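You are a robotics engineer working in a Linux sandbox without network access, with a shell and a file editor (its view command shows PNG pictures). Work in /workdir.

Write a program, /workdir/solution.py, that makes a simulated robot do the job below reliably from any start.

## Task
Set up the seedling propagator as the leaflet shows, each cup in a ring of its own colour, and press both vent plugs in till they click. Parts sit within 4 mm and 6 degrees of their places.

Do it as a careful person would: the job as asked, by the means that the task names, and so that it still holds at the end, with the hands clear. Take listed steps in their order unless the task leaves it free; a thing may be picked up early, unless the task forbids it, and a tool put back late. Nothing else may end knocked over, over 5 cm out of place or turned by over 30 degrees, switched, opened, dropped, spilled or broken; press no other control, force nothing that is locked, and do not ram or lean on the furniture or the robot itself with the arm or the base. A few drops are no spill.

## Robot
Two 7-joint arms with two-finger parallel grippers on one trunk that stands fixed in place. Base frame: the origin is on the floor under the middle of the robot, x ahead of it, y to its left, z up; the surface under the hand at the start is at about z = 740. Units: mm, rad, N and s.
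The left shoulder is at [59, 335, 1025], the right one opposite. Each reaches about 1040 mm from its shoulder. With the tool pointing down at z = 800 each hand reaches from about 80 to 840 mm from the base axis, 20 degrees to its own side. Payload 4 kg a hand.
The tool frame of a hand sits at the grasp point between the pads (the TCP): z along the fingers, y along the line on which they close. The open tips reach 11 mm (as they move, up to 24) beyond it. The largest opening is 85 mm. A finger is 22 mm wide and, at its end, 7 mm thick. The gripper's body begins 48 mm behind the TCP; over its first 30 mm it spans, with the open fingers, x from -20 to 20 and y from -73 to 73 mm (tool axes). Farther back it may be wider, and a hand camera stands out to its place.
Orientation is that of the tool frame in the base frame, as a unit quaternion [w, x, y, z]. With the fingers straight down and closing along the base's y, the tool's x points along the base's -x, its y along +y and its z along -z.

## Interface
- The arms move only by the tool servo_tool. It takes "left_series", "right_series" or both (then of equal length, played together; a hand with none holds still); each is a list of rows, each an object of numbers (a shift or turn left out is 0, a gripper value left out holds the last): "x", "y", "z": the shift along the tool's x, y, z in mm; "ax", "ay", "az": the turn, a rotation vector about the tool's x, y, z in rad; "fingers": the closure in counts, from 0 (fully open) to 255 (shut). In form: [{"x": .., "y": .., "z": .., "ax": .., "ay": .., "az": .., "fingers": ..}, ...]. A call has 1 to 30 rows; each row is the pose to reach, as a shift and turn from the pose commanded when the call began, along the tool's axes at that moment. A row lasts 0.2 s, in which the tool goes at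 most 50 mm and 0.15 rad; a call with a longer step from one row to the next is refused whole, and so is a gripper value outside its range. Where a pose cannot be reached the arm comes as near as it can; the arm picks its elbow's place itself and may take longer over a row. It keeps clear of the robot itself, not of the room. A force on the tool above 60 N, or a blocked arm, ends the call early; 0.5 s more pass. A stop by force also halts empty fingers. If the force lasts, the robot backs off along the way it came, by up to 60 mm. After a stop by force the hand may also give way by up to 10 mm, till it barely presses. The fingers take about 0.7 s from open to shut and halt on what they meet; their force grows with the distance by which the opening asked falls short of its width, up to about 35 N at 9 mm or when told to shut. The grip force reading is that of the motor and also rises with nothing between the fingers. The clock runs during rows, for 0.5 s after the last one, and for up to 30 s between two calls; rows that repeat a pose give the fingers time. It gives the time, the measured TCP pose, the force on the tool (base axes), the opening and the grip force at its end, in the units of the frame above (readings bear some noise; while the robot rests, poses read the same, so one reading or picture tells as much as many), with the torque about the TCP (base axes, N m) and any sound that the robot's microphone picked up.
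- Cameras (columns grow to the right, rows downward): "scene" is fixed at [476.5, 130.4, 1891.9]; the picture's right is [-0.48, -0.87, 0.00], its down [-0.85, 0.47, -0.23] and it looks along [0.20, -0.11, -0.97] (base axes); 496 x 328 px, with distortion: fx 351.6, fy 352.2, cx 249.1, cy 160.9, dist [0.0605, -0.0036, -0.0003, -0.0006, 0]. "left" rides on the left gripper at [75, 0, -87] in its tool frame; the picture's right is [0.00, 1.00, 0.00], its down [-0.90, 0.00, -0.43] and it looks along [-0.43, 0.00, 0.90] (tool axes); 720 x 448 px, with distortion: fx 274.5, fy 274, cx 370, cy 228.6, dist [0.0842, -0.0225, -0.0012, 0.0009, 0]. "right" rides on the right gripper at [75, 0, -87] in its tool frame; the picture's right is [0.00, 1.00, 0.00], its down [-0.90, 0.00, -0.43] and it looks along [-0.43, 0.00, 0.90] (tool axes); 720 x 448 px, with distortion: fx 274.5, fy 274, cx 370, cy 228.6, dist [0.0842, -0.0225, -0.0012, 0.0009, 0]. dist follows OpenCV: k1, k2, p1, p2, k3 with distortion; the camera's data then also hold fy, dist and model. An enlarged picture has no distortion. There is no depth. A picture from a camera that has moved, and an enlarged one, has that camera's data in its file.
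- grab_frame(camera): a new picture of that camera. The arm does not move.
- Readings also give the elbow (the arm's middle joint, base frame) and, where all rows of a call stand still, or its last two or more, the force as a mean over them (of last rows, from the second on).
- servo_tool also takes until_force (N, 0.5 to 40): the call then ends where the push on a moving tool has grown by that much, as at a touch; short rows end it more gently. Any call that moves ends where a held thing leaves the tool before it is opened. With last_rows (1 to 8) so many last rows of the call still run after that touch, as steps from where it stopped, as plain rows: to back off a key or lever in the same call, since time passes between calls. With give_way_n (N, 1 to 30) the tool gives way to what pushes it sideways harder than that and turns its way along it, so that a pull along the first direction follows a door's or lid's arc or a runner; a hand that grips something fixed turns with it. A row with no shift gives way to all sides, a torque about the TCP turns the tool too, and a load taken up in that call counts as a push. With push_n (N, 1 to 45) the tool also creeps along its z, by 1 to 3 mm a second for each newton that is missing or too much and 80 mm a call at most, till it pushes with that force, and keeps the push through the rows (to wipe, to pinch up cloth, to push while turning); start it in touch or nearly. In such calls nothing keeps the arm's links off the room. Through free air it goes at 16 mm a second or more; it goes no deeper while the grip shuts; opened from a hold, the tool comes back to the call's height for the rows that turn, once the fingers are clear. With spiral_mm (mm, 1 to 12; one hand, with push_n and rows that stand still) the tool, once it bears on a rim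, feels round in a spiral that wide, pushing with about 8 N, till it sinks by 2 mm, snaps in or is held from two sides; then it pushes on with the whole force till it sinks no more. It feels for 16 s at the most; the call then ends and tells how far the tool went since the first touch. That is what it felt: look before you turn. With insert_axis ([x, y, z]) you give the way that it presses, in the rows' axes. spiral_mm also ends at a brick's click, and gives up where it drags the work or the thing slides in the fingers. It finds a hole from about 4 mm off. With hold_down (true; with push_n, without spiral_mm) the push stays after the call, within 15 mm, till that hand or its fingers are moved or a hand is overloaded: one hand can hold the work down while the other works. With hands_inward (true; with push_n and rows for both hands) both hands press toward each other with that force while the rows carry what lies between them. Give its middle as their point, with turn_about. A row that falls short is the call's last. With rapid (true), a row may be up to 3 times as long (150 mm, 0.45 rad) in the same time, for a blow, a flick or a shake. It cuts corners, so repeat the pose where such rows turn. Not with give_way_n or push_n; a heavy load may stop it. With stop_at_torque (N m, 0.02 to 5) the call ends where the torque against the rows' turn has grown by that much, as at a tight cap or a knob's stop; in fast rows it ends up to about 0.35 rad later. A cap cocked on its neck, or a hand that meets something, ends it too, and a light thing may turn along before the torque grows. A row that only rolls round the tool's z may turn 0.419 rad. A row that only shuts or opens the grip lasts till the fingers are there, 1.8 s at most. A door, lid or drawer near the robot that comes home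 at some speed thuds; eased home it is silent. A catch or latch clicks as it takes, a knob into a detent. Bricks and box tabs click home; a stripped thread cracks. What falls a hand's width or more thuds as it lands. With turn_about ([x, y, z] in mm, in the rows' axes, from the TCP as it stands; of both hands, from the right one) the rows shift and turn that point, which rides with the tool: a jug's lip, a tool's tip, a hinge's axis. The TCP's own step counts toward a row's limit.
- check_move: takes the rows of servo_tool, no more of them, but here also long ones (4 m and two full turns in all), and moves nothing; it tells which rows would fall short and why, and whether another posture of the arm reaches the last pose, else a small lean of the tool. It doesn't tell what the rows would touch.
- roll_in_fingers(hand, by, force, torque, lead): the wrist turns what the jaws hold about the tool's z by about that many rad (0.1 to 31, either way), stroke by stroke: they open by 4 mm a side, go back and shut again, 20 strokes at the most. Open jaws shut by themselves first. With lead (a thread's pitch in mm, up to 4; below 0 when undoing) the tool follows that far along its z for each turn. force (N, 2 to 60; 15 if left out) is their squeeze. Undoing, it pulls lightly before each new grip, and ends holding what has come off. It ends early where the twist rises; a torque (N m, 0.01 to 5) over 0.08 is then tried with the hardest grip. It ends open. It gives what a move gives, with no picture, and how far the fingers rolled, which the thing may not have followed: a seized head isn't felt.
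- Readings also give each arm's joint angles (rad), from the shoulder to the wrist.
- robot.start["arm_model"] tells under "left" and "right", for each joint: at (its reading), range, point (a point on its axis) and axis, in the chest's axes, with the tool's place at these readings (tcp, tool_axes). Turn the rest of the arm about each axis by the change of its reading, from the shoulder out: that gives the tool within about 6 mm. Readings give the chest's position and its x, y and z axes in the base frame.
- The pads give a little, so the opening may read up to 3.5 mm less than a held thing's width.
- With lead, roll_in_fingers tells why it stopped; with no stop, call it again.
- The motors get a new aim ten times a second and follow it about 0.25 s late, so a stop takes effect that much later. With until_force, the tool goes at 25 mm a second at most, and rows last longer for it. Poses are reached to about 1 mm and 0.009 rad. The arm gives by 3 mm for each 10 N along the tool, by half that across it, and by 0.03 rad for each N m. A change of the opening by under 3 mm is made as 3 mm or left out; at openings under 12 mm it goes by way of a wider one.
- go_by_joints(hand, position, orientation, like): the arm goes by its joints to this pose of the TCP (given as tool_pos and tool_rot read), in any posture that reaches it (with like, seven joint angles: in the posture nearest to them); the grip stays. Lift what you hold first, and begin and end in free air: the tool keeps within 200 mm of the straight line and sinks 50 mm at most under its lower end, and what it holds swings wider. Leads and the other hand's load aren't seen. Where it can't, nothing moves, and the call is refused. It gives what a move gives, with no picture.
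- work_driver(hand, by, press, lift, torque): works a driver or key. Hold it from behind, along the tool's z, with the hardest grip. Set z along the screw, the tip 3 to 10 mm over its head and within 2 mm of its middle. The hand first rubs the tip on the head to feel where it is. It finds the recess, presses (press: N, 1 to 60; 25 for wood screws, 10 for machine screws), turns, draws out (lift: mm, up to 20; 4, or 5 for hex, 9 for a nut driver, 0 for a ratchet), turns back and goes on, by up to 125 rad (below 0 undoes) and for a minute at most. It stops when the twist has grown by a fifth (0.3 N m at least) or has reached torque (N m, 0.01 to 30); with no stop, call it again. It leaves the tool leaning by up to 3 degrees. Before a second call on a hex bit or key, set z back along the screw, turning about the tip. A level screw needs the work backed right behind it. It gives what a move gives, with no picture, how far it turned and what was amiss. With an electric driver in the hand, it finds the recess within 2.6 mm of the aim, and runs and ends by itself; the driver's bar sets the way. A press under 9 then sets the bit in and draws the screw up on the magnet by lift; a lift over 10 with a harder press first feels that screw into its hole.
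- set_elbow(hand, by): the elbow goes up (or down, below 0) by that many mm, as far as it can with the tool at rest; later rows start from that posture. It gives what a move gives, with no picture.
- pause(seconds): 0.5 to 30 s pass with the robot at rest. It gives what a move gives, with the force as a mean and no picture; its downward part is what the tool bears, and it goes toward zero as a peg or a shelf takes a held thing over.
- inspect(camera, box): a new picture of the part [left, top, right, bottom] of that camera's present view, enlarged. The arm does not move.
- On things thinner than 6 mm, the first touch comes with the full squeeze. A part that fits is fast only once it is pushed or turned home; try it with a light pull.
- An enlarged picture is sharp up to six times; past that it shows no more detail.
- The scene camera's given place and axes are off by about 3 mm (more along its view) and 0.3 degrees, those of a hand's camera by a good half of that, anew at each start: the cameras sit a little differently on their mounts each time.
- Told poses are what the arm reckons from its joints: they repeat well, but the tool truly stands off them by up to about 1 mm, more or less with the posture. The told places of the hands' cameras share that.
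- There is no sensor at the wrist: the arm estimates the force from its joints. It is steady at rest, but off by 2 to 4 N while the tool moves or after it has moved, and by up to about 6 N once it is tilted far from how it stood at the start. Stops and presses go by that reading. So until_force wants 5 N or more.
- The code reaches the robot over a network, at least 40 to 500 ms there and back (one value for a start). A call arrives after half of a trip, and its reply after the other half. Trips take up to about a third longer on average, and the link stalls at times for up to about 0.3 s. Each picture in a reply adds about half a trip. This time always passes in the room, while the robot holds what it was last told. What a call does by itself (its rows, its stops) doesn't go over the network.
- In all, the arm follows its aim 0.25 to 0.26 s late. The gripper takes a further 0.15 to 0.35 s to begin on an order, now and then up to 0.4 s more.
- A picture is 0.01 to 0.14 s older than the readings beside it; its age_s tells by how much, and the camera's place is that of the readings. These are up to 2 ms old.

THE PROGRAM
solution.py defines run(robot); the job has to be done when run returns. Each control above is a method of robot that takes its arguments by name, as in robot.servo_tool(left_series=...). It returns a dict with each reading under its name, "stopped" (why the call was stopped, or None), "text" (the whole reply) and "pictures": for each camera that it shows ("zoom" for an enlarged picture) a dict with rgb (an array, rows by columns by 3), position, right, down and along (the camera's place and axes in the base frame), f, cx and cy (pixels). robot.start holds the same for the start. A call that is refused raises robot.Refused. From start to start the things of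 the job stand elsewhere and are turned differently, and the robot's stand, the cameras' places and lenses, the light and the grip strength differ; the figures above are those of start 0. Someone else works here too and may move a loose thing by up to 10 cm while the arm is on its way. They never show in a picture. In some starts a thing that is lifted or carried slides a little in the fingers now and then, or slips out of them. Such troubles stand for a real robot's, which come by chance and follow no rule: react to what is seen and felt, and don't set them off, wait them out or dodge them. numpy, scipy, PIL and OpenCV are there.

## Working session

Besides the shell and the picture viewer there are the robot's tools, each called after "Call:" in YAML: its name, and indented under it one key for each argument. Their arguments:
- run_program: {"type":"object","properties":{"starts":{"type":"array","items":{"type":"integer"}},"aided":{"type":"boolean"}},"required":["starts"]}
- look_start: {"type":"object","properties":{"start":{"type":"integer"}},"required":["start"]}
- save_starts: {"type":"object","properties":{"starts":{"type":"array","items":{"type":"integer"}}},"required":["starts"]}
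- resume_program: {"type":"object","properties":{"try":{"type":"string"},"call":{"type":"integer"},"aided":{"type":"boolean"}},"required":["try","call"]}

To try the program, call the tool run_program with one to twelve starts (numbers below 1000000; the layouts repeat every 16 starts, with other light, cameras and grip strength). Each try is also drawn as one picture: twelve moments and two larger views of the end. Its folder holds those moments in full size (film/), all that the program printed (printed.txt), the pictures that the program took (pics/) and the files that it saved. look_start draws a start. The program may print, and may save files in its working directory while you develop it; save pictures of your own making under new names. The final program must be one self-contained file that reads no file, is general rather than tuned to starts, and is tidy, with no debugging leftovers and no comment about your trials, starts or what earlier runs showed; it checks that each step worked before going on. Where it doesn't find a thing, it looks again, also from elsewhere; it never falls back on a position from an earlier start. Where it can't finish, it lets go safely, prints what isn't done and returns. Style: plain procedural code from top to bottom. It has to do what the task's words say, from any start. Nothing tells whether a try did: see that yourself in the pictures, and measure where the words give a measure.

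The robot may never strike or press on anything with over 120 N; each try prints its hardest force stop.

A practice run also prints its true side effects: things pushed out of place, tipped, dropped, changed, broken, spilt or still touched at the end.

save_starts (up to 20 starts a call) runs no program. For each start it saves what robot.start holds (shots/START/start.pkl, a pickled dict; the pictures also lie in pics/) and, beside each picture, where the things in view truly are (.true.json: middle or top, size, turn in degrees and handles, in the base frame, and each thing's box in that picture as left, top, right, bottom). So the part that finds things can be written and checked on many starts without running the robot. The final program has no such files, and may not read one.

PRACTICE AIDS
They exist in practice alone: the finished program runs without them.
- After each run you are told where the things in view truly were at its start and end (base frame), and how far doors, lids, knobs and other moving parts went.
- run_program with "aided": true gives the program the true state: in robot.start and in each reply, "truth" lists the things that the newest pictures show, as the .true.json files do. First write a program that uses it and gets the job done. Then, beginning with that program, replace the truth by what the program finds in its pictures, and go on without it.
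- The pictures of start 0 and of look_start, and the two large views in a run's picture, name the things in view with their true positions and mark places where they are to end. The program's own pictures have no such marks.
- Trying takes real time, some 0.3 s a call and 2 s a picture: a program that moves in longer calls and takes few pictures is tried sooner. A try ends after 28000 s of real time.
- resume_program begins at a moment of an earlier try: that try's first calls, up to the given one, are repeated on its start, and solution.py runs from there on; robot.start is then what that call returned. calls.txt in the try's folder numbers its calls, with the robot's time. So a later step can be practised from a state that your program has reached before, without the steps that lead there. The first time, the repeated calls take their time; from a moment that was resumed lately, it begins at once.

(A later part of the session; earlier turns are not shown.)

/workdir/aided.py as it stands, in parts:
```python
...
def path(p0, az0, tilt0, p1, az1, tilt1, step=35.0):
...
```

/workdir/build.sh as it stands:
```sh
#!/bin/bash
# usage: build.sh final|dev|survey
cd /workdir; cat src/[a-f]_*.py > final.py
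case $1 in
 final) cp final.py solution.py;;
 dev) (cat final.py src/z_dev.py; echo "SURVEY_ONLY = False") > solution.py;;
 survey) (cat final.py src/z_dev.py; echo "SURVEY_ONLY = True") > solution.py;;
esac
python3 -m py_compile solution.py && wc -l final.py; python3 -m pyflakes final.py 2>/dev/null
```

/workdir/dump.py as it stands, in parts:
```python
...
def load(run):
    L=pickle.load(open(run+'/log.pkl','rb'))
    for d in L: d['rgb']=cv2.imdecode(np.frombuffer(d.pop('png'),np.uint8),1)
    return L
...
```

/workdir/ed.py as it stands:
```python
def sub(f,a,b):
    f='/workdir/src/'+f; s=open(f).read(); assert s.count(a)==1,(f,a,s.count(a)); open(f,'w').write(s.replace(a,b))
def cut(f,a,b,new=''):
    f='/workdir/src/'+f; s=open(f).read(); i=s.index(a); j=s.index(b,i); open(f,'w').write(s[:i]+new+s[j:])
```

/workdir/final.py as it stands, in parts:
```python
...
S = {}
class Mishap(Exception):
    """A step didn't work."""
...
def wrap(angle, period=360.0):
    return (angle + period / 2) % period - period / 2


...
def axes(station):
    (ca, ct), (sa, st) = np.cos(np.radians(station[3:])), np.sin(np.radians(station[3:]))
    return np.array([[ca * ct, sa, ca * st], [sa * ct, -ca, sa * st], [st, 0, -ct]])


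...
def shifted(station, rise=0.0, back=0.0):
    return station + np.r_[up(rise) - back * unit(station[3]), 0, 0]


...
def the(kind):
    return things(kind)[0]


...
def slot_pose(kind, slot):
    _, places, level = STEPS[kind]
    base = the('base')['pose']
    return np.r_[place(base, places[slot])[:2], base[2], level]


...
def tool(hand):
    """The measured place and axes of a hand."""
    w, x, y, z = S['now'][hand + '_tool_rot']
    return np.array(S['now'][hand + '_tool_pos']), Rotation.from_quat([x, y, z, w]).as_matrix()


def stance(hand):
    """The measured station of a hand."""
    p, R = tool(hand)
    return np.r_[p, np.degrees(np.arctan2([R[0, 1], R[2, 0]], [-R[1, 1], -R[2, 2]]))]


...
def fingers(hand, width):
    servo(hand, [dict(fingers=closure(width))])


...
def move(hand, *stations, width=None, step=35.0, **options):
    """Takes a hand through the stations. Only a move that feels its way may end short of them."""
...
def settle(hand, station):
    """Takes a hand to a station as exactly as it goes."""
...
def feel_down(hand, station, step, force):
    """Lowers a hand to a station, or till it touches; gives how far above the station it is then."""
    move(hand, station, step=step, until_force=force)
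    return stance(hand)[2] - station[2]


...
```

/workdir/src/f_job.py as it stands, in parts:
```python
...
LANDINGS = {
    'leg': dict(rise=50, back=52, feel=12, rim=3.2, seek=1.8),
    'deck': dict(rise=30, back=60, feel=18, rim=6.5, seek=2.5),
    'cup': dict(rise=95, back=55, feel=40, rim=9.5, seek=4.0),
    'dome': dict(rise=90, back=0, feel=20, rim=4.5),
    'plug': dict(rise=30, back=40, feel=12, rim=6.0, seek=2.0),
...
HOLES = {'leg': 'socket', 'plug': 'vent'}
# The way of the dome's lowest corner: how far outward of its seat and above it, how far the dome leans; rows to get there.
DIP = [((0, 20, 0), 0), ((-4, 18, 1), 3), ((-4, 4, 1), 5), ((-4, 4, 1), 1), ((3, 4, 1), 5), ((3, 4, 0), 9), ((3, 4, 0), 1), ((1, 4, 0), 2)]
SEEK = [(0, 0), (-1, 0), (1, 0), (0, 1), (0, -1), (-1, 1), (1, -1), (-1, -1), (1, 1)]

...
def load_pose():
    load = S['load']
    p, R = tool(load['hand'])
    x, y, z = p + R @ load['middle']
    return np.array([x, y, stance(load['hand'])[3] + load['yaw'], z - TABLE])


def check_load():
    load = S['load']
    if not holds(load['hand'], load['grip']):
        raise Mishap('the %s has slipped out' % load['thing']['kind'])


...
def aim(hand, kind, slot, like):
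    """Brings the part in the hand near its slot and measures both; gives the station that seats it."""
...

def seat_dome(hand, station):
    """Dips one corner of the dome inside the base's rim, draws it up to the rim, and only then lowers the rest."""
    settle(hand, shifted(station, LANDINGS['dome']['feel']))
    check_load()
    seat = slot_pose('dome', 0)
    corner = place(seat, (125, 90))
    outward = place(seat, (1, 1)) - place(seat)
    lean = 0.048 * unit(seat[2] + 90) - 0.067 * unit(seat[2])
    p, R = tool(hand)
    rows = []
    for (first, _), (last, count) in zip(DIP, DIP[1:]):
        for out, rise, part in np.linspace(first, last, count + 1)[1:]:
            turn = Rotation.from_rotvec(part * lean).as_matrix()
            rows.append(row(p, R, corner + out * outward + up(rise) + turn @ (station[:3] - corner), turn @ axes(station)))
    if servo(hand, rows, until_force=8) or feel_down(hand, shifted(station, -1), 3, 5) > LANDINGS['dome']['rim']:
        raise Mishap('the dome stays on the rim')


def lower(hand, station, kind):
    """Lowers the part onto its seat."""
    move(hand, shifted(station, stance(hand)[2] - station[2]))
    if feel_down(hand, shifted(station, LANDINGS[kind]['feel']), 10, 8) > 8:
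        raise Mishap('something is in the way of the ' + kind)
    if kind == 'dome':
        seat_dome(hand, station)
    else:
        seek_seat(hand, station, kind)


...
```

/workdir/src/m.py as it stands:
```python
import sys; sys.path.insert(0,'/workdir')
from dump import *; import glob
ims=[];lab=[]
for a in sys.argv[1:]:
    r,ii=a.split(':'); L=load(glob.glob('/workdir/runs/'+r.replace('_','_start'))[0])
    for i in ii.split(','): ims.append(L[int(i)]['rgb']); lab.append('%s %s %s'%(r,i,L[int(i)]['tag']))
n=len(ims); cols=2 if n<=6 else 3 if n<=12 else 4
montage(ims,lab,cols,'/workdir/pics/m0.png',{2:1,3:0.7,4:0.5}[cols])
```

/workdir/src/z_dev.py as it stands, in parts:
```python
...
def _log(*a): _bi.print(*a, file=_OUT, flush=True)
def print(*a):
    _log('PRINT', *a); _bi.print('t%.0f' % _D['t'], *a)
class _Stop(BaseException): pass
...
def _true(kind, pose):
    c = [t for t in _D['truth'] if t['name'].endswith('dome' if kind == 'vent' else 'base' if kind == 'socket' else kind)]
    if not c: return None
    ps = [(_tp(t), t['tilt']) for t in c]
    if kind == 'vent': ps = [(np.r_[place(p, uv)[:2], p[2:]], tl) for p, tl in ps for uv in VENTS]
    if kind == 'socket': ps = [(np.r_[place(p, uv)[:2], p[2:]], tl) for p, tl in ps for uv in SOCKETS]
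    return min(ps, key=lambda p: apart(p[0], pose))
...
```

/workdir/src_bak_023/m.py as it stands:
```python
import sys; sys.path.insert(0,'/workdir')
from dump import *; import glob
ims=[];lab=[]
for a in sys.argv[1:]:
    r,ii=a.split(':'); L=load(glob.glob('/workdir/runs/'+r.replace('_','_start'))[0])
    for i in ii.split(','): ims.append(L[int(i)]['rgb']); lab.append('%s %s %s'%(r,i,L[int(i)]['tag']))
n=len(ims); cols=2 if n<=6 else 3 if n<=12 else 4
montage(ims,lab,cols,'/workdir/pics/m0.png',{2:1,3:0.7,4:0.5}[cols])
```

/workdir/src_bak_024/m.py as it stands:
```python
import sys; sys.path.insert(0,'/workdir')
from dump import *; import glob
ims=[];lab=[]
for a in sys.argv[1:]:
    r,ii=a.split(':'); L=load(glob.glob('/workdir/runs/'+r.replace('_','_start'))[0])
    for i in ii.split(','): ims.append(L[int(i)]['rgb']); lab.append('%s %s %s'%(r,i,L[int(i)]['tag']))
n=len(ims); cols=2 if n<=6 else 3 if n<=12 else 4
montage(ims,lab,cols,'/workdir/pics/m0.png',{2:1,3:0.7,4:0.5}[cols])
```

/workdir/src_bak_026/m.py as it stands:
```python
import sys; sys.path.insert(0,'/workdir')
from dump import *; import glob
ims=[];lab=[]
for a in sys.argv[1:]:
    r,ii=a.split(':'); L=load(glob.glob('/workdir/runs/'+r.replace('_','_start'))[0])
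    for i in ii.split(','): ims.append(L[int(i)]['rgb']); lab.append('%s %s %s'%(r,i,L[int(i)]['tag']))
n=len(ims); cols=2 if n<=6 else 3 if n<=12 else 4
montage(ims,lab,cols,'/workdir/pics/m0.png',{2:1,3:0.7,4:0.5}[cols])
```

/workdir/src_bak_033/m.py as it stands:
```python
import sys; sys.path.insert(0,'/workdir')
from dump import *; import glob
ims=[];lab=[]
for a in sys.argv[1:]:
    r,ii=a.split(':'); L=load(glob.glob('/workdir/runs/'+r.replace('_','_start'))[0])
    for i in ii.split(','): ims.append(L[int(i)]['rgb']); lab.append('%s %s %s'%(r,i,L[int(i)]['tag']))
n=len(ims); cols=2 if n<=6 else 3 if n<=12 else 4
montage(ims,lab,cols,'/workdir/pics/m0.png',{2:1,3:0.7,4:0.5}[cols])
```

```bash
cd /workdir; sed -n '644,653p;700,708p' runs/033_start134/log.txt | sed -e 's/el\[[^]]*\] q\[[^]]*\]//' | cut -c1-230; python3 src/m.py 033_134:68,71,78,81
```

```text
    FELT10 short 0.1 miss [-0.4  0.7] dome true off [0. 1.] yaw 0 z 37 tilt 0
  #313 702 lower/seat_dome/settle/move r [770.9, -148.4, 908.7] F[1.6, 0.1, -2.3] w60.0   
  #314 703 lower/seat_dome/settle/move r [770.4, -147.6, 908.1] F[0.4, -0.3, -3.2] w60.0   
  #315 709 lower/seat_dome r [775.2, -150.0, 897.3] F[0.8, -0.3, -3.5] w60.3  stopped in row 24 (right hand): the force on the tool changed by as much as was asked; the commanded pose now  
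PRINT Looking again, as the dome stays on the rim
  #316 713 withdraw/travel/move r [688.2, 163.2, 959.1] F[0.6, 0.4, -3.1] w60.3   
  #317 715 withdraw/travel/move r [689.1, 162.1, 910.2] F[1.0, -0.7, -2.7] w60.3   
  #318 717 withdraw/feel_down/feel_down/move r [689.7, 163.0, 872.9] F[0.3, -0.4, 0.1] w60.3   
    FELT10 short 2.2 miss [0.6 0.9] dome true off [-78. 315.] yaw 18 z 0 tilt 1
  #319 719 withdraw/let_go/fingers r [689.2, 162.6, 871.3] F[0.4, 0.0, -0.6] w68.4   
  #350 793 lower/move r [761.2, -150.6, 976.3] F[-0.7, 0.5, -3.2] w60.0   
  #351 797 lower/feel_down/feel_down/move r [762.1, -150.5, 907.7] F[-1.8, 1.4, -3.1] w60.0   
    FELT10 short 0.2 miss [0.4 0.1] dome true off [1. 1.] yaw 0 z 38 tilt 0
  #352 802 lower/seat_dome r [766.5, -154.7, 895.3] F[-0.4, 2.0, -0.3] w60.0  stopped in row 23 (right hand): the force on the tool changed by as much as was asked; the commanded pose now  
PRINT Looking again, as the dome stays on the rim
  #353 807 withdraw/travel/move r [682.6, 158.8, 933.2] F[1.4, 0.8, -3.1] w60.0   
  #354 808 withdraw/travel/move r [683.1, 160.5, 909.0] F[0.1, -2.0, -4.7] w60.0   
  #355 811 withdraw/feel_down/feel_down/move r [683.6, 160.8, 877.4] F[0.3, 1.0, -3.8] w60.0  stopped in row 4 (right hand): the force on the tool changed by as much as was asked; the commanded pose now l 
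    FELT10 short 8.3 miss [0.5 0.3] dome true off [-83. 316.] yaw 18 z 7 tilt 0
```

View /workdir/pics/m0.png

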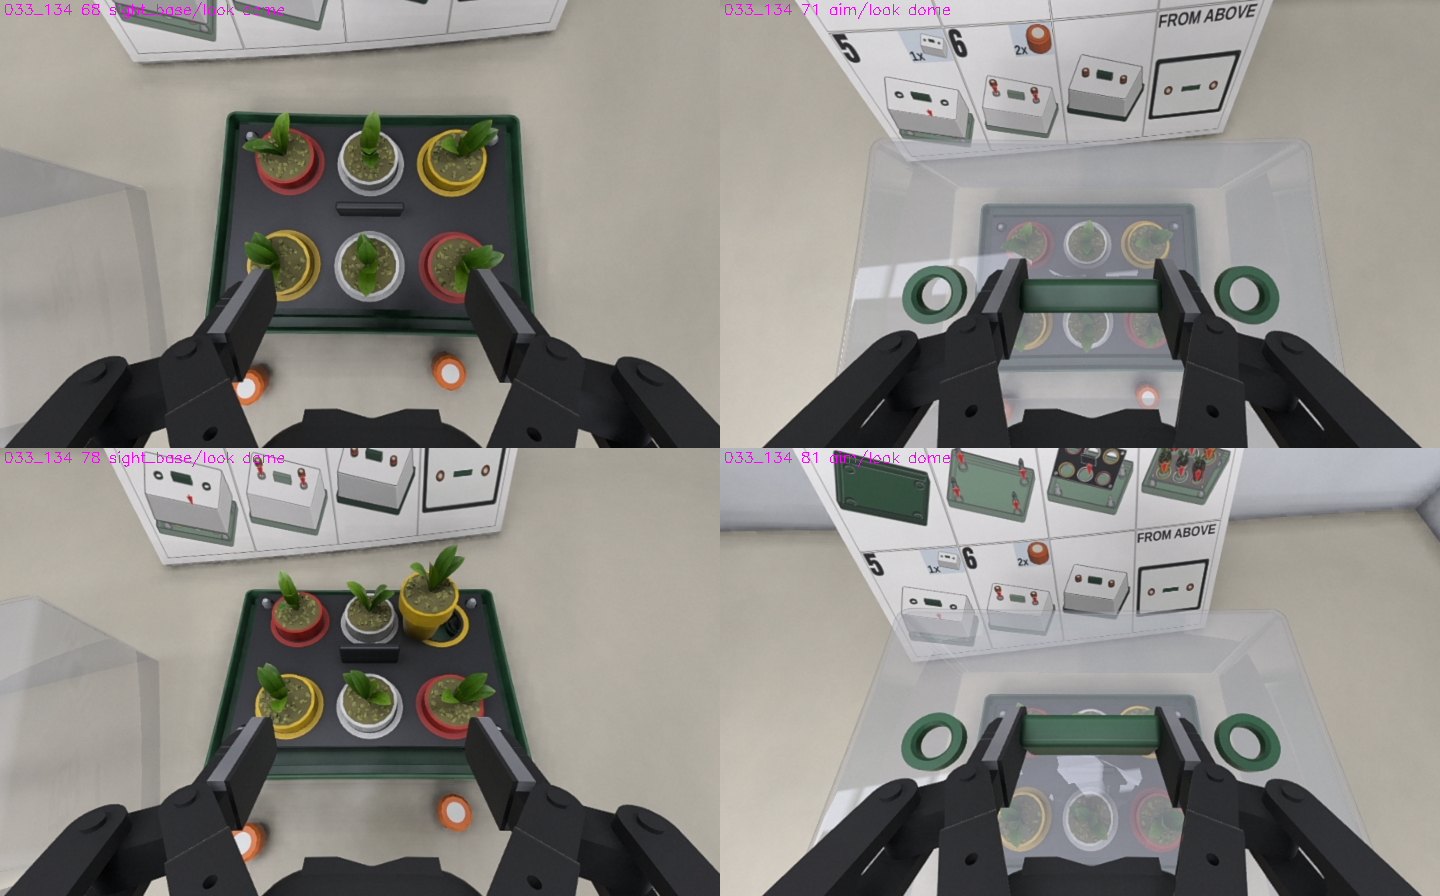

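```bash
cd /workdir; sed -n '312,318p' runs/033_start134/calls.txt | cut -c1-300; cat > solution.py <<'E'
import numpy as np
from scipy.spatial.transform import Rotation
def run(robot):
    def show(tag, r):
        T = r['truth']
        print(tag, [round(v, 1) for v in r.get('right_tool_pos', [])], r.get('right_ft_force'), ' | '.join('%s %s y%s t%s z%s' % (t['name'][-4:], [int(v) for v in t['centre'][:2]], int(t['yaw']), t['tilt'], int(t['foot_top_z'][0])) for t in T if t['name'].endswith(('dome', 'base', 'deck')) or t['name'].startswith('yellow') and t['centre'][1] < -170))
    r = robot.start
    w, x, y, z = r['right_tool_rot']; R = Rotation.from_quat([x, y, z, w]).as_matrix()
    show('start', robot.grab_frame(camera='right'))
    for i in range(12):
        d = R.T @ [0, 0, 4]
        r = robot.servo_tool(right_series=[dict(zip('xyz', d.tolist()))] * 2)
        show(i, r)
    robot.grab_frame(camera='right')
E
```

```text
312 700.5 s servo_tool
313 701.7 s servo_tool
314 703.0 s servo_tool
315 708.7 s servo_tool
316 713.1 s servo_tool
317 714.6 s servo_tool
318 717.0 s servo_tool
```

Call:
resume_program:
  try: "033_start134"
  call: 315
  aided: true

```text
start 134: the program ran to its end; ended at 725 s after 14 calls; force stops 0; side effects: pg dome is still touched; picture: runs/034_start134/film.png
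truly, at the start (base frame, mm): deck leg middle [715.0, 264.0, 762.0], turned -85.0 degrees; deck leg middle [685.0, 101.0, 762.0], turned -65.0 degrees; deck leg middle [731.0, 87.0, 762.0], turned -111.0 degrees; deck leg middle [537.0, 213.0, 762.0], turned 68.0 degrees; cup deck middle [917.0, -500.0, 756.0], turned -85.0 degrees; red seedling cup middle [717.0, -332.0, 782.0], turned 148.0 degrees; white seedling cup middle [592.0, -333.0, 782.0], turned 178.0 degrees; yellow seedling cup middle [676.0, -635.0, 782.0], turned -151.0 degrees; yellow seedling cup middle [607.0, -431.0, 782.0], turned 65.0 degrees; white seedling cup middle [604.0, -118.0, 782.0], turned 15.0 degrees; red seedling cup middle [723.0, -440.0, 782.0], turned -106.0 degrees; clear dome middle [908.0, 230.0, 805.0], turned -178.0 degrees; vent plug middle [636.0, -51.0, 749.0], turned 117.0 degrees; vent plug middle [647.0, -213.0, 749.0], turned -108.0 degrees
truly, at the end (base frame, mm): deck leg middle [709.0, -52.0, 766.0], turned -79.0 degrees; deck leg middle [704.0, -251.0, 766.0], turned -104.0 degrees; deck leg middle [830.0, -254.0, 766.0], turned -148.0 degrees; deck leg middle [836.0, -56.0, 766.0], turned 74.0 degrees; cup deck middle [770.0, -153.0, 794.0], turned -92.0 degrees; red seedling cup middle [799.0, -78.0, 806.0], turned -164.0 degrees; white seedling cup middle [812.0, -153.0, 791.0], turned -44.0 degrees; yellow seedling cup middle [810.0, -219.0, 791.0], turned 57.0 degrees; yellow seedling cup middle [730.0, -85.0, 791.0], turned 59.0 degrees; white seedling cup middle [729.0, -151.0, 791.0], turned 101.0 degrees; red seedling cup middle [726.0, -218.0, 791.0], turned -103.0 degrees; clear dome middle [776.0, -152.0, 882.0], turned 89.0 degrees; vent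 plug middle [636.0, -51.0, 749.0], turned 117.0 degrees; vent plug middle [647.0, -213.0, 749.0], turned -108.0 degrees; propagator base middle [770.0, -154.0, 755.0], turned -92.0 degrees; leaflet middle [1047.0, -115.0, 873.0], turned -85.0 degrees
start [] None deck [770, -154] y-91 t0 z778 |  cup [813, -221] y-57 t4 z751 | dome [776, -152] y89 t2 z761 | base [772, -156] y-91 t0 z740
0 [775.6, -150.3, 901.7] [0.5, -0.8, -3.6] deck [780, -149] y-94 t1 z779 |  cup [813, -217] y-51 t11 z757 | dome [776, -152] y89 t2 z766 | base [773, -154] y-91 t0 z740
1 [775.5, -150.2, 906.5] [-0.7, -0.6, -4.0] deck [771, -156] y-92 t0 z778 |  cup [811, -224] y-81 t6 z749 | dome [776, -152] y89 t2 z770 | base [772, -155] y-92 t0 z740
2 [775.2, -150.3, 910.0] [-0.2, -0.4, -2.8] deck [770, -153] y-92 t0 z778 |  cup [810, -219] y57 t0 z749 | dome [776, -152] y89 t2 z774 | base [770, -154] y-92 t0 z740
3 [775.6, -150.3, 914.3] [-1.1, -0.8, -1.4] deck [770, -153] y-92 t0 z778 |  cup [810, -219] y57 t0 z749 | dome [776, -152] y89 t2 z778 | base [770, -154] y-92 t0 z740
4 [775.5, -150.4, 917.9] [-0.4, -0.2, -1.5] deck [770, -153] y-92 t0 z778 |  cup [810, -219] y57 t0 z749 | dome [776, -152] y89 t2 z782 | base [770, -154] y-92 t0 z740
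5 [775.7, -150.2, 922.1] [-0.6, 0.7, -1.5] deck [770, -153] y-92 t0 z778 |  cup [810, -219] y57 t0 z749 | dome [776, -152] y89 t2 z786 | base [770, -154] y-92 t0 z740
6 [775.8, -149.9, 926.4] [-0.1, -0.1, -1.3] deck [770, -153] y-92 t0 z778 |  cup [810, -219] y57 t0 z749 | dome [776, -152] y89 t2 z790 | base [770, -154] y-92 t0 z740
7 [775.9, -149.8, 929.8] [-0.1, 0.7, -1.2] deck [770, -153] y-92 t0 z778 |  cup [810, -219] y57 t0 z749 | dome [776, -152] y89 t2 z794 | base [770, -154] y-92 t0 z740
8 [775.8, -149.9, 934.2] [0.6, -0.7, -2.0] deck [770, -153] y-92 t0 z778 |  cup [810, -219] y57 t0 z749 | dome [776, -152] y89 t2 z798 | base [770, -154] y-92 t0 z740
9 [776.0, -149.8, 938.3] [-0.2, -0.7, -1.5] deck [770, -153] y-92 t0 z778 |  cup [810, -219] y57 t0 z749 | dome [776, -152] y89 t2 z802 | base [770, -154] y-92 t0 z740
10 [775.7, -150.1, 942.5] [-0.6, -0.7, -1.4] deck [770, -153] y-92 t0 z778 |  cup [810, -219] y57 t0 z749 | dome [776, -152] y89 t2 z806 | base [770, -154] y-92 t0 z740
11 [775.4, -150.0, 946.2] [-0.7, 0.4, -1.8] deck [770, -153] y-92 t0 z778 |  cup [810, -219] y57 t0 z749 | dome [776, -152] y89 t2 z810 | base [770, -154] y-92 t0 z740
```

```bash
cd /workdir; for r in 025_start112 022_start66; do echo == $r; grep -nE "FELT.*dome|PRINT|SLID" runs/$r/log.txt | cut -c1-150 | tail -14; done; echo; for r in runs/02[1-6]_* runs/032_*; do echo -n "$(basename $r): "; grep -E "FELT3 .*dome true" $r/log.txt | sed -e 's/.*short \([-0-9.]*\) .*true off \(\[[^]]*\]\).*tilt \(.*\)/\1\2t\3/' | tr -s ' ' | tr '\n' ';' | cut -c1-150; echo; done | grep -v "^$"
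```

```text
== 025_start112
587:    FELT4 short 5.3 miss [-0.5  0.6] dome true off [-3.  0.] yaw 0 z 18 tilt 4
597:PRINT Looking again, as the dome does not sit in its place
614:PRINT Looking again, as no cup was found within reach
633:PRINT Looking again, as no cup was found within reach
652:PRINT Looking again, as no cup was found within reach
673:PRINT Looking again, as no cup was found within reach
695:PRINT Looking again, as no cup was found within reach
714:PRINT Looking again, as no cup was found within reach
733:PRINT Looking again, as no cup was found within reach
743:PRINT Looking again, as the left hand did not get through: it fell short
749:PRINT Looking again, as the left hand did not get through: it fell short
755:PRINT Looking again, as the left hand did not get through: it fell short
757:PRINT Not done: 6 cup(s) not fitted, 1 dome(s) not fitted, 2 plug(s) not fitted
758:PRINT calls 450 elbow-wall 97 lens {'l': 0.992, 'r': 0.998} cpu 165 deck leg TILT 87 at [820.0, -133.0, 759.0] deck leg TILT 76 at [702.0, -132.0,
== 022_start66
66:SLID deck leg 103.1 tool frame [-4.3  0.2  3.4] world [-0.6  0.1 -5.5] tilt 0 at [794.0, -70.0, 812.0]
450:SLID clear dome 472.7 tool frame [ 2.1  0.8 -1.9] world [ 0.6 -0.8  2.8] tilt 2 at [774.0, 0.0, 835.0]
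567:SLID clear dome 592.6 tool frame [-2.4  0.4  3.4] world [-0.  -0.4 -4.2] tilt 2 at [757.0, 1.0, 837.0]
600:    FELT10 short 0.3 miss [-0.   0.2] dome true off [-3.  2.] yaw 0 z 29 tilt 3
602:    FELT4 short 14.1 miss [-0.  -1.4] dome true off [-3.  1.] yaw 0 z 22 tilt 3
606:    FELT4 short 11.9 miss [ 0.5 -0.7] dome true off [-5.  0.] yaw 0 z 21 tilt 3
610:    FELT4 short 14.2 miss [-0.3 -0. ] dome true off [-1.  1.] yaw 0 z 23 tilt 3
616:    FELT4 short 13.9 miss [ 0.1 -0.7] dome true off [-3.  3.] yaw 0 z 22 tilt 3
622:    FELT4 short 10.0 miss [-0.3 -1. ] dome true off [-5. -2.] yaw 0 z 19 tilt 4
643:SLID vent plug 658.2 tool frame [-87.6 207.8 127.5] world [ -46.  -202.1 -155.3] tilt 0 at [569.0, -21.0, 749.0]
645:PRINT Looking again, as the left hand did not get through: stopped in row 7 (left hand): the held thing left the tool; the commanded pose is now t
686:PRINT calls 441 elbow-wall 138 cpu 72

021_start60: 
021_start61: 
022_start63: 
022_start64: 
022_start65: 
022_start66: 
022_start67: 
022_start68: 
022_start73: 
022_start75: 
022_start76: 
022_start79: 
023_start63: 
024_start111: 
024_start83: 
024_start85: 
024_start87: 
024_start89: 
024_start92: 
024_start93: 
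024_start96: 
025_start111: 
025_start112: 
025_start115: 
025_start117: 
025_start121: 
025_start124: 
026_start127: 
026_start128: 1.4[-1. -1.]t0;
026_start130: 1.6[0. 0.]t0;
026_start131: 1.6[0. 0.]t0;
026_start133: 1.1[0. 0.]t0;
026_start134: 11.0[-5. 2.]t3;15.3[-14. -1.]t3;17.9[-15. 1.]t4;2.1[1. 0.]t0;
026_start137: 1.4[1. 1.]t1;
026_start140: 1.2[1. 0.]t0;
032_start127: 7.5[2. 1.]t4;16.6[1. 2.]t3;7.1[-1. 0.]t4;1.5[0. 1.]t0;
032_start202: 
032_start208: 1.4[-1. 1.]t0;
032_start230: 
032_start231: 11.8[2. 0.]t1;0.6[-1. 1.]t0;
032_start239: 2.8[0. 2.]t0;
032_start252: 1.8[ 0. -1.]t0;
032_start257: 1.8[1. 2.]t0;
032_start262: 
032_start285: 
032_start291: 1.8[-1. 0.]t0;
032_start297: grep: runs/021_start60/log.txt: No such file or directory
grep: runs/021_start61/log.txt: No such file or directory
```

```bash
cd /workdir; for r in runs/01[4-9]_* runs/02[2-5]_*; do [ -f $r/log.txt ] || continue; s=$(grep -E "FELT[345] .*dome true" $r/log.txt | sed -e 's/.*short \([-0-9.]*\) .*true off \(\[[^]]*\]\) yaw \(.*\) z \(.*\) tilt \(.*\)/\1\2z\4t\5/' | grep -v "z0t" | tr -s ' ' | tr '\n' ';' | cut -c1-130); [ -n "$s" ] && echo "$(basename $r): $s"; done; grep -nE "FELT.*dome" runs/025_start112/log.txt | cut -c1-150; grep -n "SLID" runs/025_start112/log.txt | cut -c1-160
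```

```text
014_start22: 1.1[1. 0.]z18t0;
014_start29: 0.4[1. 1.]z18t0;
015_start32: 0.7[0. 0.]z18t0;
015_start33: 0.8[ 0. -1.]z18t0;
015_start34: 3.0[ 1. -1.]z18t0;
015_start35: 0.9[ 1. -1.]z18t0;
015_start36: 0.8[1. 0.]z18t0;
015_start37: 1.5[0. 0.]z18t0;
015_start39: 11.9[2. 1.]z28t1;1.4[0. 1.]z18t0;
016_start41: 1.4[2. 0.]z18t0;
016_start43: 12.4[-1. 3.]z29t0;13.2[-3. 3.]z30t0;13.1[2. 4.]z30t0;12.1[0. 5.]z28t0;1.4[0. 1.]z18t0;
016_start44: 12.2[3. 0.]z28t1;1.1[ 0. -1.]z18t0;
016_start45: 1.8[ 2. -1.]z18t0;
016_start46: 1.4[-1. -1.]z18t0;
016_start47: 12.3[1. 1.]z28t1;0.6[-1. 1.]z18t0;
016_start48: 11.7[2. 0.]z27t1;1.4[-1. 1.]z18t0;
016_start49: 1.2[0. 0.]z18t0;
016_start50: 0.8[0. 1.]z18t0;
022_start63: 0.7[0. 2.]z18t0;
022_start64: 0.7[ 0. -1.]z18t0;
022_start65: 12.3[-1. 2.]z23t2;3.9[-2. 1.]z18t0;
022_start66: 14.1[-3. 1.]z22t3;11.9[-5. 0.]z21t3;14.2[-1. 1.]z23t3;13.9[-3. 3.]z22t3;10.0[-5. -2.]z19t4;
022_start68: 11.2[3. 0.]z28t1;0.4[-1. 0.]z18t0;
022_start73: 10.4[-1. 0.]z26t1;11.1[-3. 0.]z27t1;1.8[ 2. -1.]z18t1;
022_start75: 17.1[-4. 0.]z18t4;17.1[-7. 0.]z18t4;16.7[-3. 1.]z18t4;17.0[-5. 2.]z18t4;16.9[-5. -2.]z18t4;17.0[-8. -1.]z18t4;17.0[-5. 0.]z18t4;17
024_start83: 0.8[1. 0.]z18t0;
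024_start85: 1.7[1. 0.]z18t0;
024_start87: 18.6[ 2. -3.]z30t0;17.8[-1. -5.]z29t0;18.7[ 4. -3.]z30t0;17.8[ 2. -2.]z28t1;18.5[ 2. -5.]z29t0;6.8[0. 0.]z18t0;
024_start92: 11.4[ 3. -1.]z27t1;1.5[1. 0.]z18t0;
024_start93: 1.2[ 2. -1.]z18t0;
024_start96: 1.0[ 1. -2.]z18t0;
025_start111: 1.4[1. 0.]z18t0;6.9[-1. 0.]z19t4;3.9[-2. -2.]z18t2;7.0[3. 1.]z19t3;5.7[3. 0.]z18t4;5.7[2. 0.]z18t4;5.8[ 7. -1.]z18t4;5.8[0. 0.]z18
025_start112: 2.1[ 3. -3.]z18t1;8.0[-9. 2.]z18t6;7.9[-5. 0.]z18t6;8.0[-6. -1.]z18t6;7.9[-6. 1.]z18t6;7.7[-4. 2.]z18t6;6.5[-6. -1.]z18t5;6.1[-2. 
025_start117: 0.6[1. 0.]z18t0;5.4[ 5. -2.]z18t4;5.4[-2. 0.]z18t4;5.8[1. 0.]z18t4;5.2[2. 0.]z18t4;5.4[2. 0.]z18t4;2.3[-1. -2.]z18t1;6.2[3. 0.]z20
025_start121: 1.4[2. 1.]z18t0;1.6[3. 0.]z18t0;1.6[ 2. -1.]z18t0;1.5[ 1. -1.]z18t0;1.0[1. 0.]z18t0;2.0[1. 2.]z18t0;1.4[3. 0.]z18t0;1.2[ 2. -2.]z1
025_start124: 1.0[ 2. -1.]z18t0;11.1[4. 0.]z27t1;5.7[-1. 1.]z18t0;5.6[-1. 2.]z18t0;5.6[-1. 1.]z18t0;5.6[-1. 2.]z18t0;5.4[1. 2.]z18t0;5.7[-1. 0.]
510:    FELT4 short 2.1 miss [-0.4 -0.1] dome true off [ 3. -3.] yaw 0 z 18 tilt 1
525:    FELT4 short 8.0 miss [-1.7  2. ] dome true off [-9.  2.] yaw -1 z 18 tilt 6
532:    FELT4 short 7.9 miss [0.  1.6] dome true off [-5.  0.] yaw 0 z 18 tilt 6
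539:    FELT4 short 8.0 miss [0.1 1.2] dome true off [-6. -1.] yaw 0 z 18 tilt 6
548:    FELT4 short 7.9 miss [-0.2  2.4] dome true off [-6.  1.] yaw -1 z 18 tilt 6
555:    FELT4 short 7.7 miss [-1.5  3.4] dome true off [-4.  2.] yaw 0 z 18 tilt 6
563:    FELT4 short 6.5 miss [0.7 1.4] dome true off [-6. -1.] yaw 0 z 18 tilt 5
571:    FELT4 short 6.1 miss [0.4 0.8] dome true off [-2. -1.] yaw -1 z 18 tilt 5
578:    FELT4 short 12.9 miss [-1.3 -0.3] dome true off [-6.  3.] yaw 0 z 24 tilt 3
583:    FELT10 short -0.1 miss [ 1.  -0.8] dome true off [-3. -1.] yaw 0 z 44 tilt 4
587:    FELT4 short 5.3 miss [-0.5  0.6] dome true off [-3.  0.] yaw 0 z 18 tilt 4
505:SLID clear dome 466.6 tool frame [0.4 0.  0.9] world [ 0.9 -0.  -0.4] tilt 5 at [773.0, -46.0, 841.0]
507:SLID clear dome 468.6 tool frame [ 0.  -1.2 -2.5] world [-1.6  1.2  2. ] tilt 1 at [769.0, -41.0, 828.0]
522:SLID clear dome 483.5 tool frame [-2.5  1.3 -1.8] world [-3.1 -1.2 -0.3] tilt 5 at [766.0, -35.0, 832.0]
543:SLID clear dome 504.2 tool frame [ 0.1 -0.3 -0.3] world [-0.1  0.3  0.3] tilt 3 at [770.0, -33.0, 842.0]
545:SLID clear dome 506.2 tool frame [ 0.5 -0.2  0.1] world [0.4 0.2 0.2] tilt 6 at [769.0, -30.0, 832.0]
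559:SLID clear dome 519.3 tool frame [-0.2 -0.3 -0.2] world [-0.3  0.3  0. ] tilt 3 at [768.0, -31.0, 843.0]
567:SLID clear dome 527.1 tool frame [1.1 0.3 0. ] world [ 0.8 -0.3  0.7] tilt 3 at [774.0, -31.0, 843.0]
```

```bash
cd /workdir; python3 - <<'E'
import sys; sys.path.insert(0,'/workdir/src'); sys.path.insert(0,'/workdir')
from ed import *
cut('f_job.py',"def seat_dome(","def lower(",'''def seat_dome(hand, station):
    """Lets the dome down inside the base's rim, very slowly: a jolt on the rim would shake the cups out."""
    settle(hand, shifted(station, LANDINGS['dome']['feel']))
    check_load()
    if feel_down(hand, shifted(station, -1), 1.2, 5) > LANDINGS['dome']['rim']:
        raise Mishap('the dome stays on the rim')


''')
cut('f_job.py',"# The way of the dome's lowest corner","SEEK = [")
E
cat > src/x_dip.py <<'E'
check_deck = lambda pic: None
_advance = advance
def advance(kind): return _advance('dome')
def _miss(station):
    hand = S['load']['hand']; want = station[:3] + axes(station) @ S['load']['middle']; p, R = tool(hand)
    e = load_pose(); rv = np.degrees(Rotation.from_matrix(R @ axes(station).T).as_rotvec())
    return '%.2f %.2f rot %.2f %.2f %.2f' % (e[0] - want[0], e[1] - want[1], *rv)
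def _toff():
    b = _true('base', the('base')['pose'])[0]; d, tl = _true('dome', b)
    return '%d %d %d z %d t %d' % (d[0] - b[0], d[1] - b[1], wrap(d[2] - b[2], 180), d[3], tl), b
def _trial(hand, slot, plan, off):
    station = aim(hand, 'dome', slot, plan['put']) + np.r_[off, 0, 0, 0]
    move(hand, shifted(station, stance(hand)[2] - station[2]))
    feel_down(hand, shifted(station, 20), 10, 8)
    settle(hand, shifted(station, 20)); m0 = _miss(station); t0, b0 = _toff()
    feel_down(hand, shifted(station, 15), 1.2, 5); m1 = _miss(station); t1, _ = _toff()
    short = feel_down(hand, shifted(station, -1), 1.2, 5); m2 = _miss(station); t2, b2 = _toff()
    _log('RESULT', hand[0], int(station[4]), off[0], off[1], '| short %.1f' % short, '|', m0, '|', m1, '|', m2, '|', t0, '|', t1, '|', t2, '| base', (b2 - b0)[:3], '| tq', S['now'][hand + '_wrist_torque'])
    if short < 4.5:
        fingers(hand, 70); fingers(hand, 0); p, R = tool(hand); load = S['load']; pose = slot_pose('dome', 0)
        load.update(up=R[2])
    move(hand, shifted(stance(hand), 30), step=6)
    return short < 4.5
def install(thing, slot, plan):
    hand = plan['hand']; todo = _D.setdefault('todo', [[0, 0], [1, 0], [-1, 0], [0, 1], [0, -1], [-2, 0], [2, 0], [0, 2], [0, -2], [-3, 0], [3, 0], [0, 3], [0, -3]])
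    while todo:
        off = todo.pop(0)
        if not _trial(hand, slot, plan, off):
            todo[:] = [o for o in todo if np.dot(o, off) <= 0]
            raise Mishap('trial failed')
    raise _Stop('trials done')
E
./build.sh dev; cat src/x_dip.py >> solution.py; python3 -m py_compile solution.py
```

```text
1265 final.py
```

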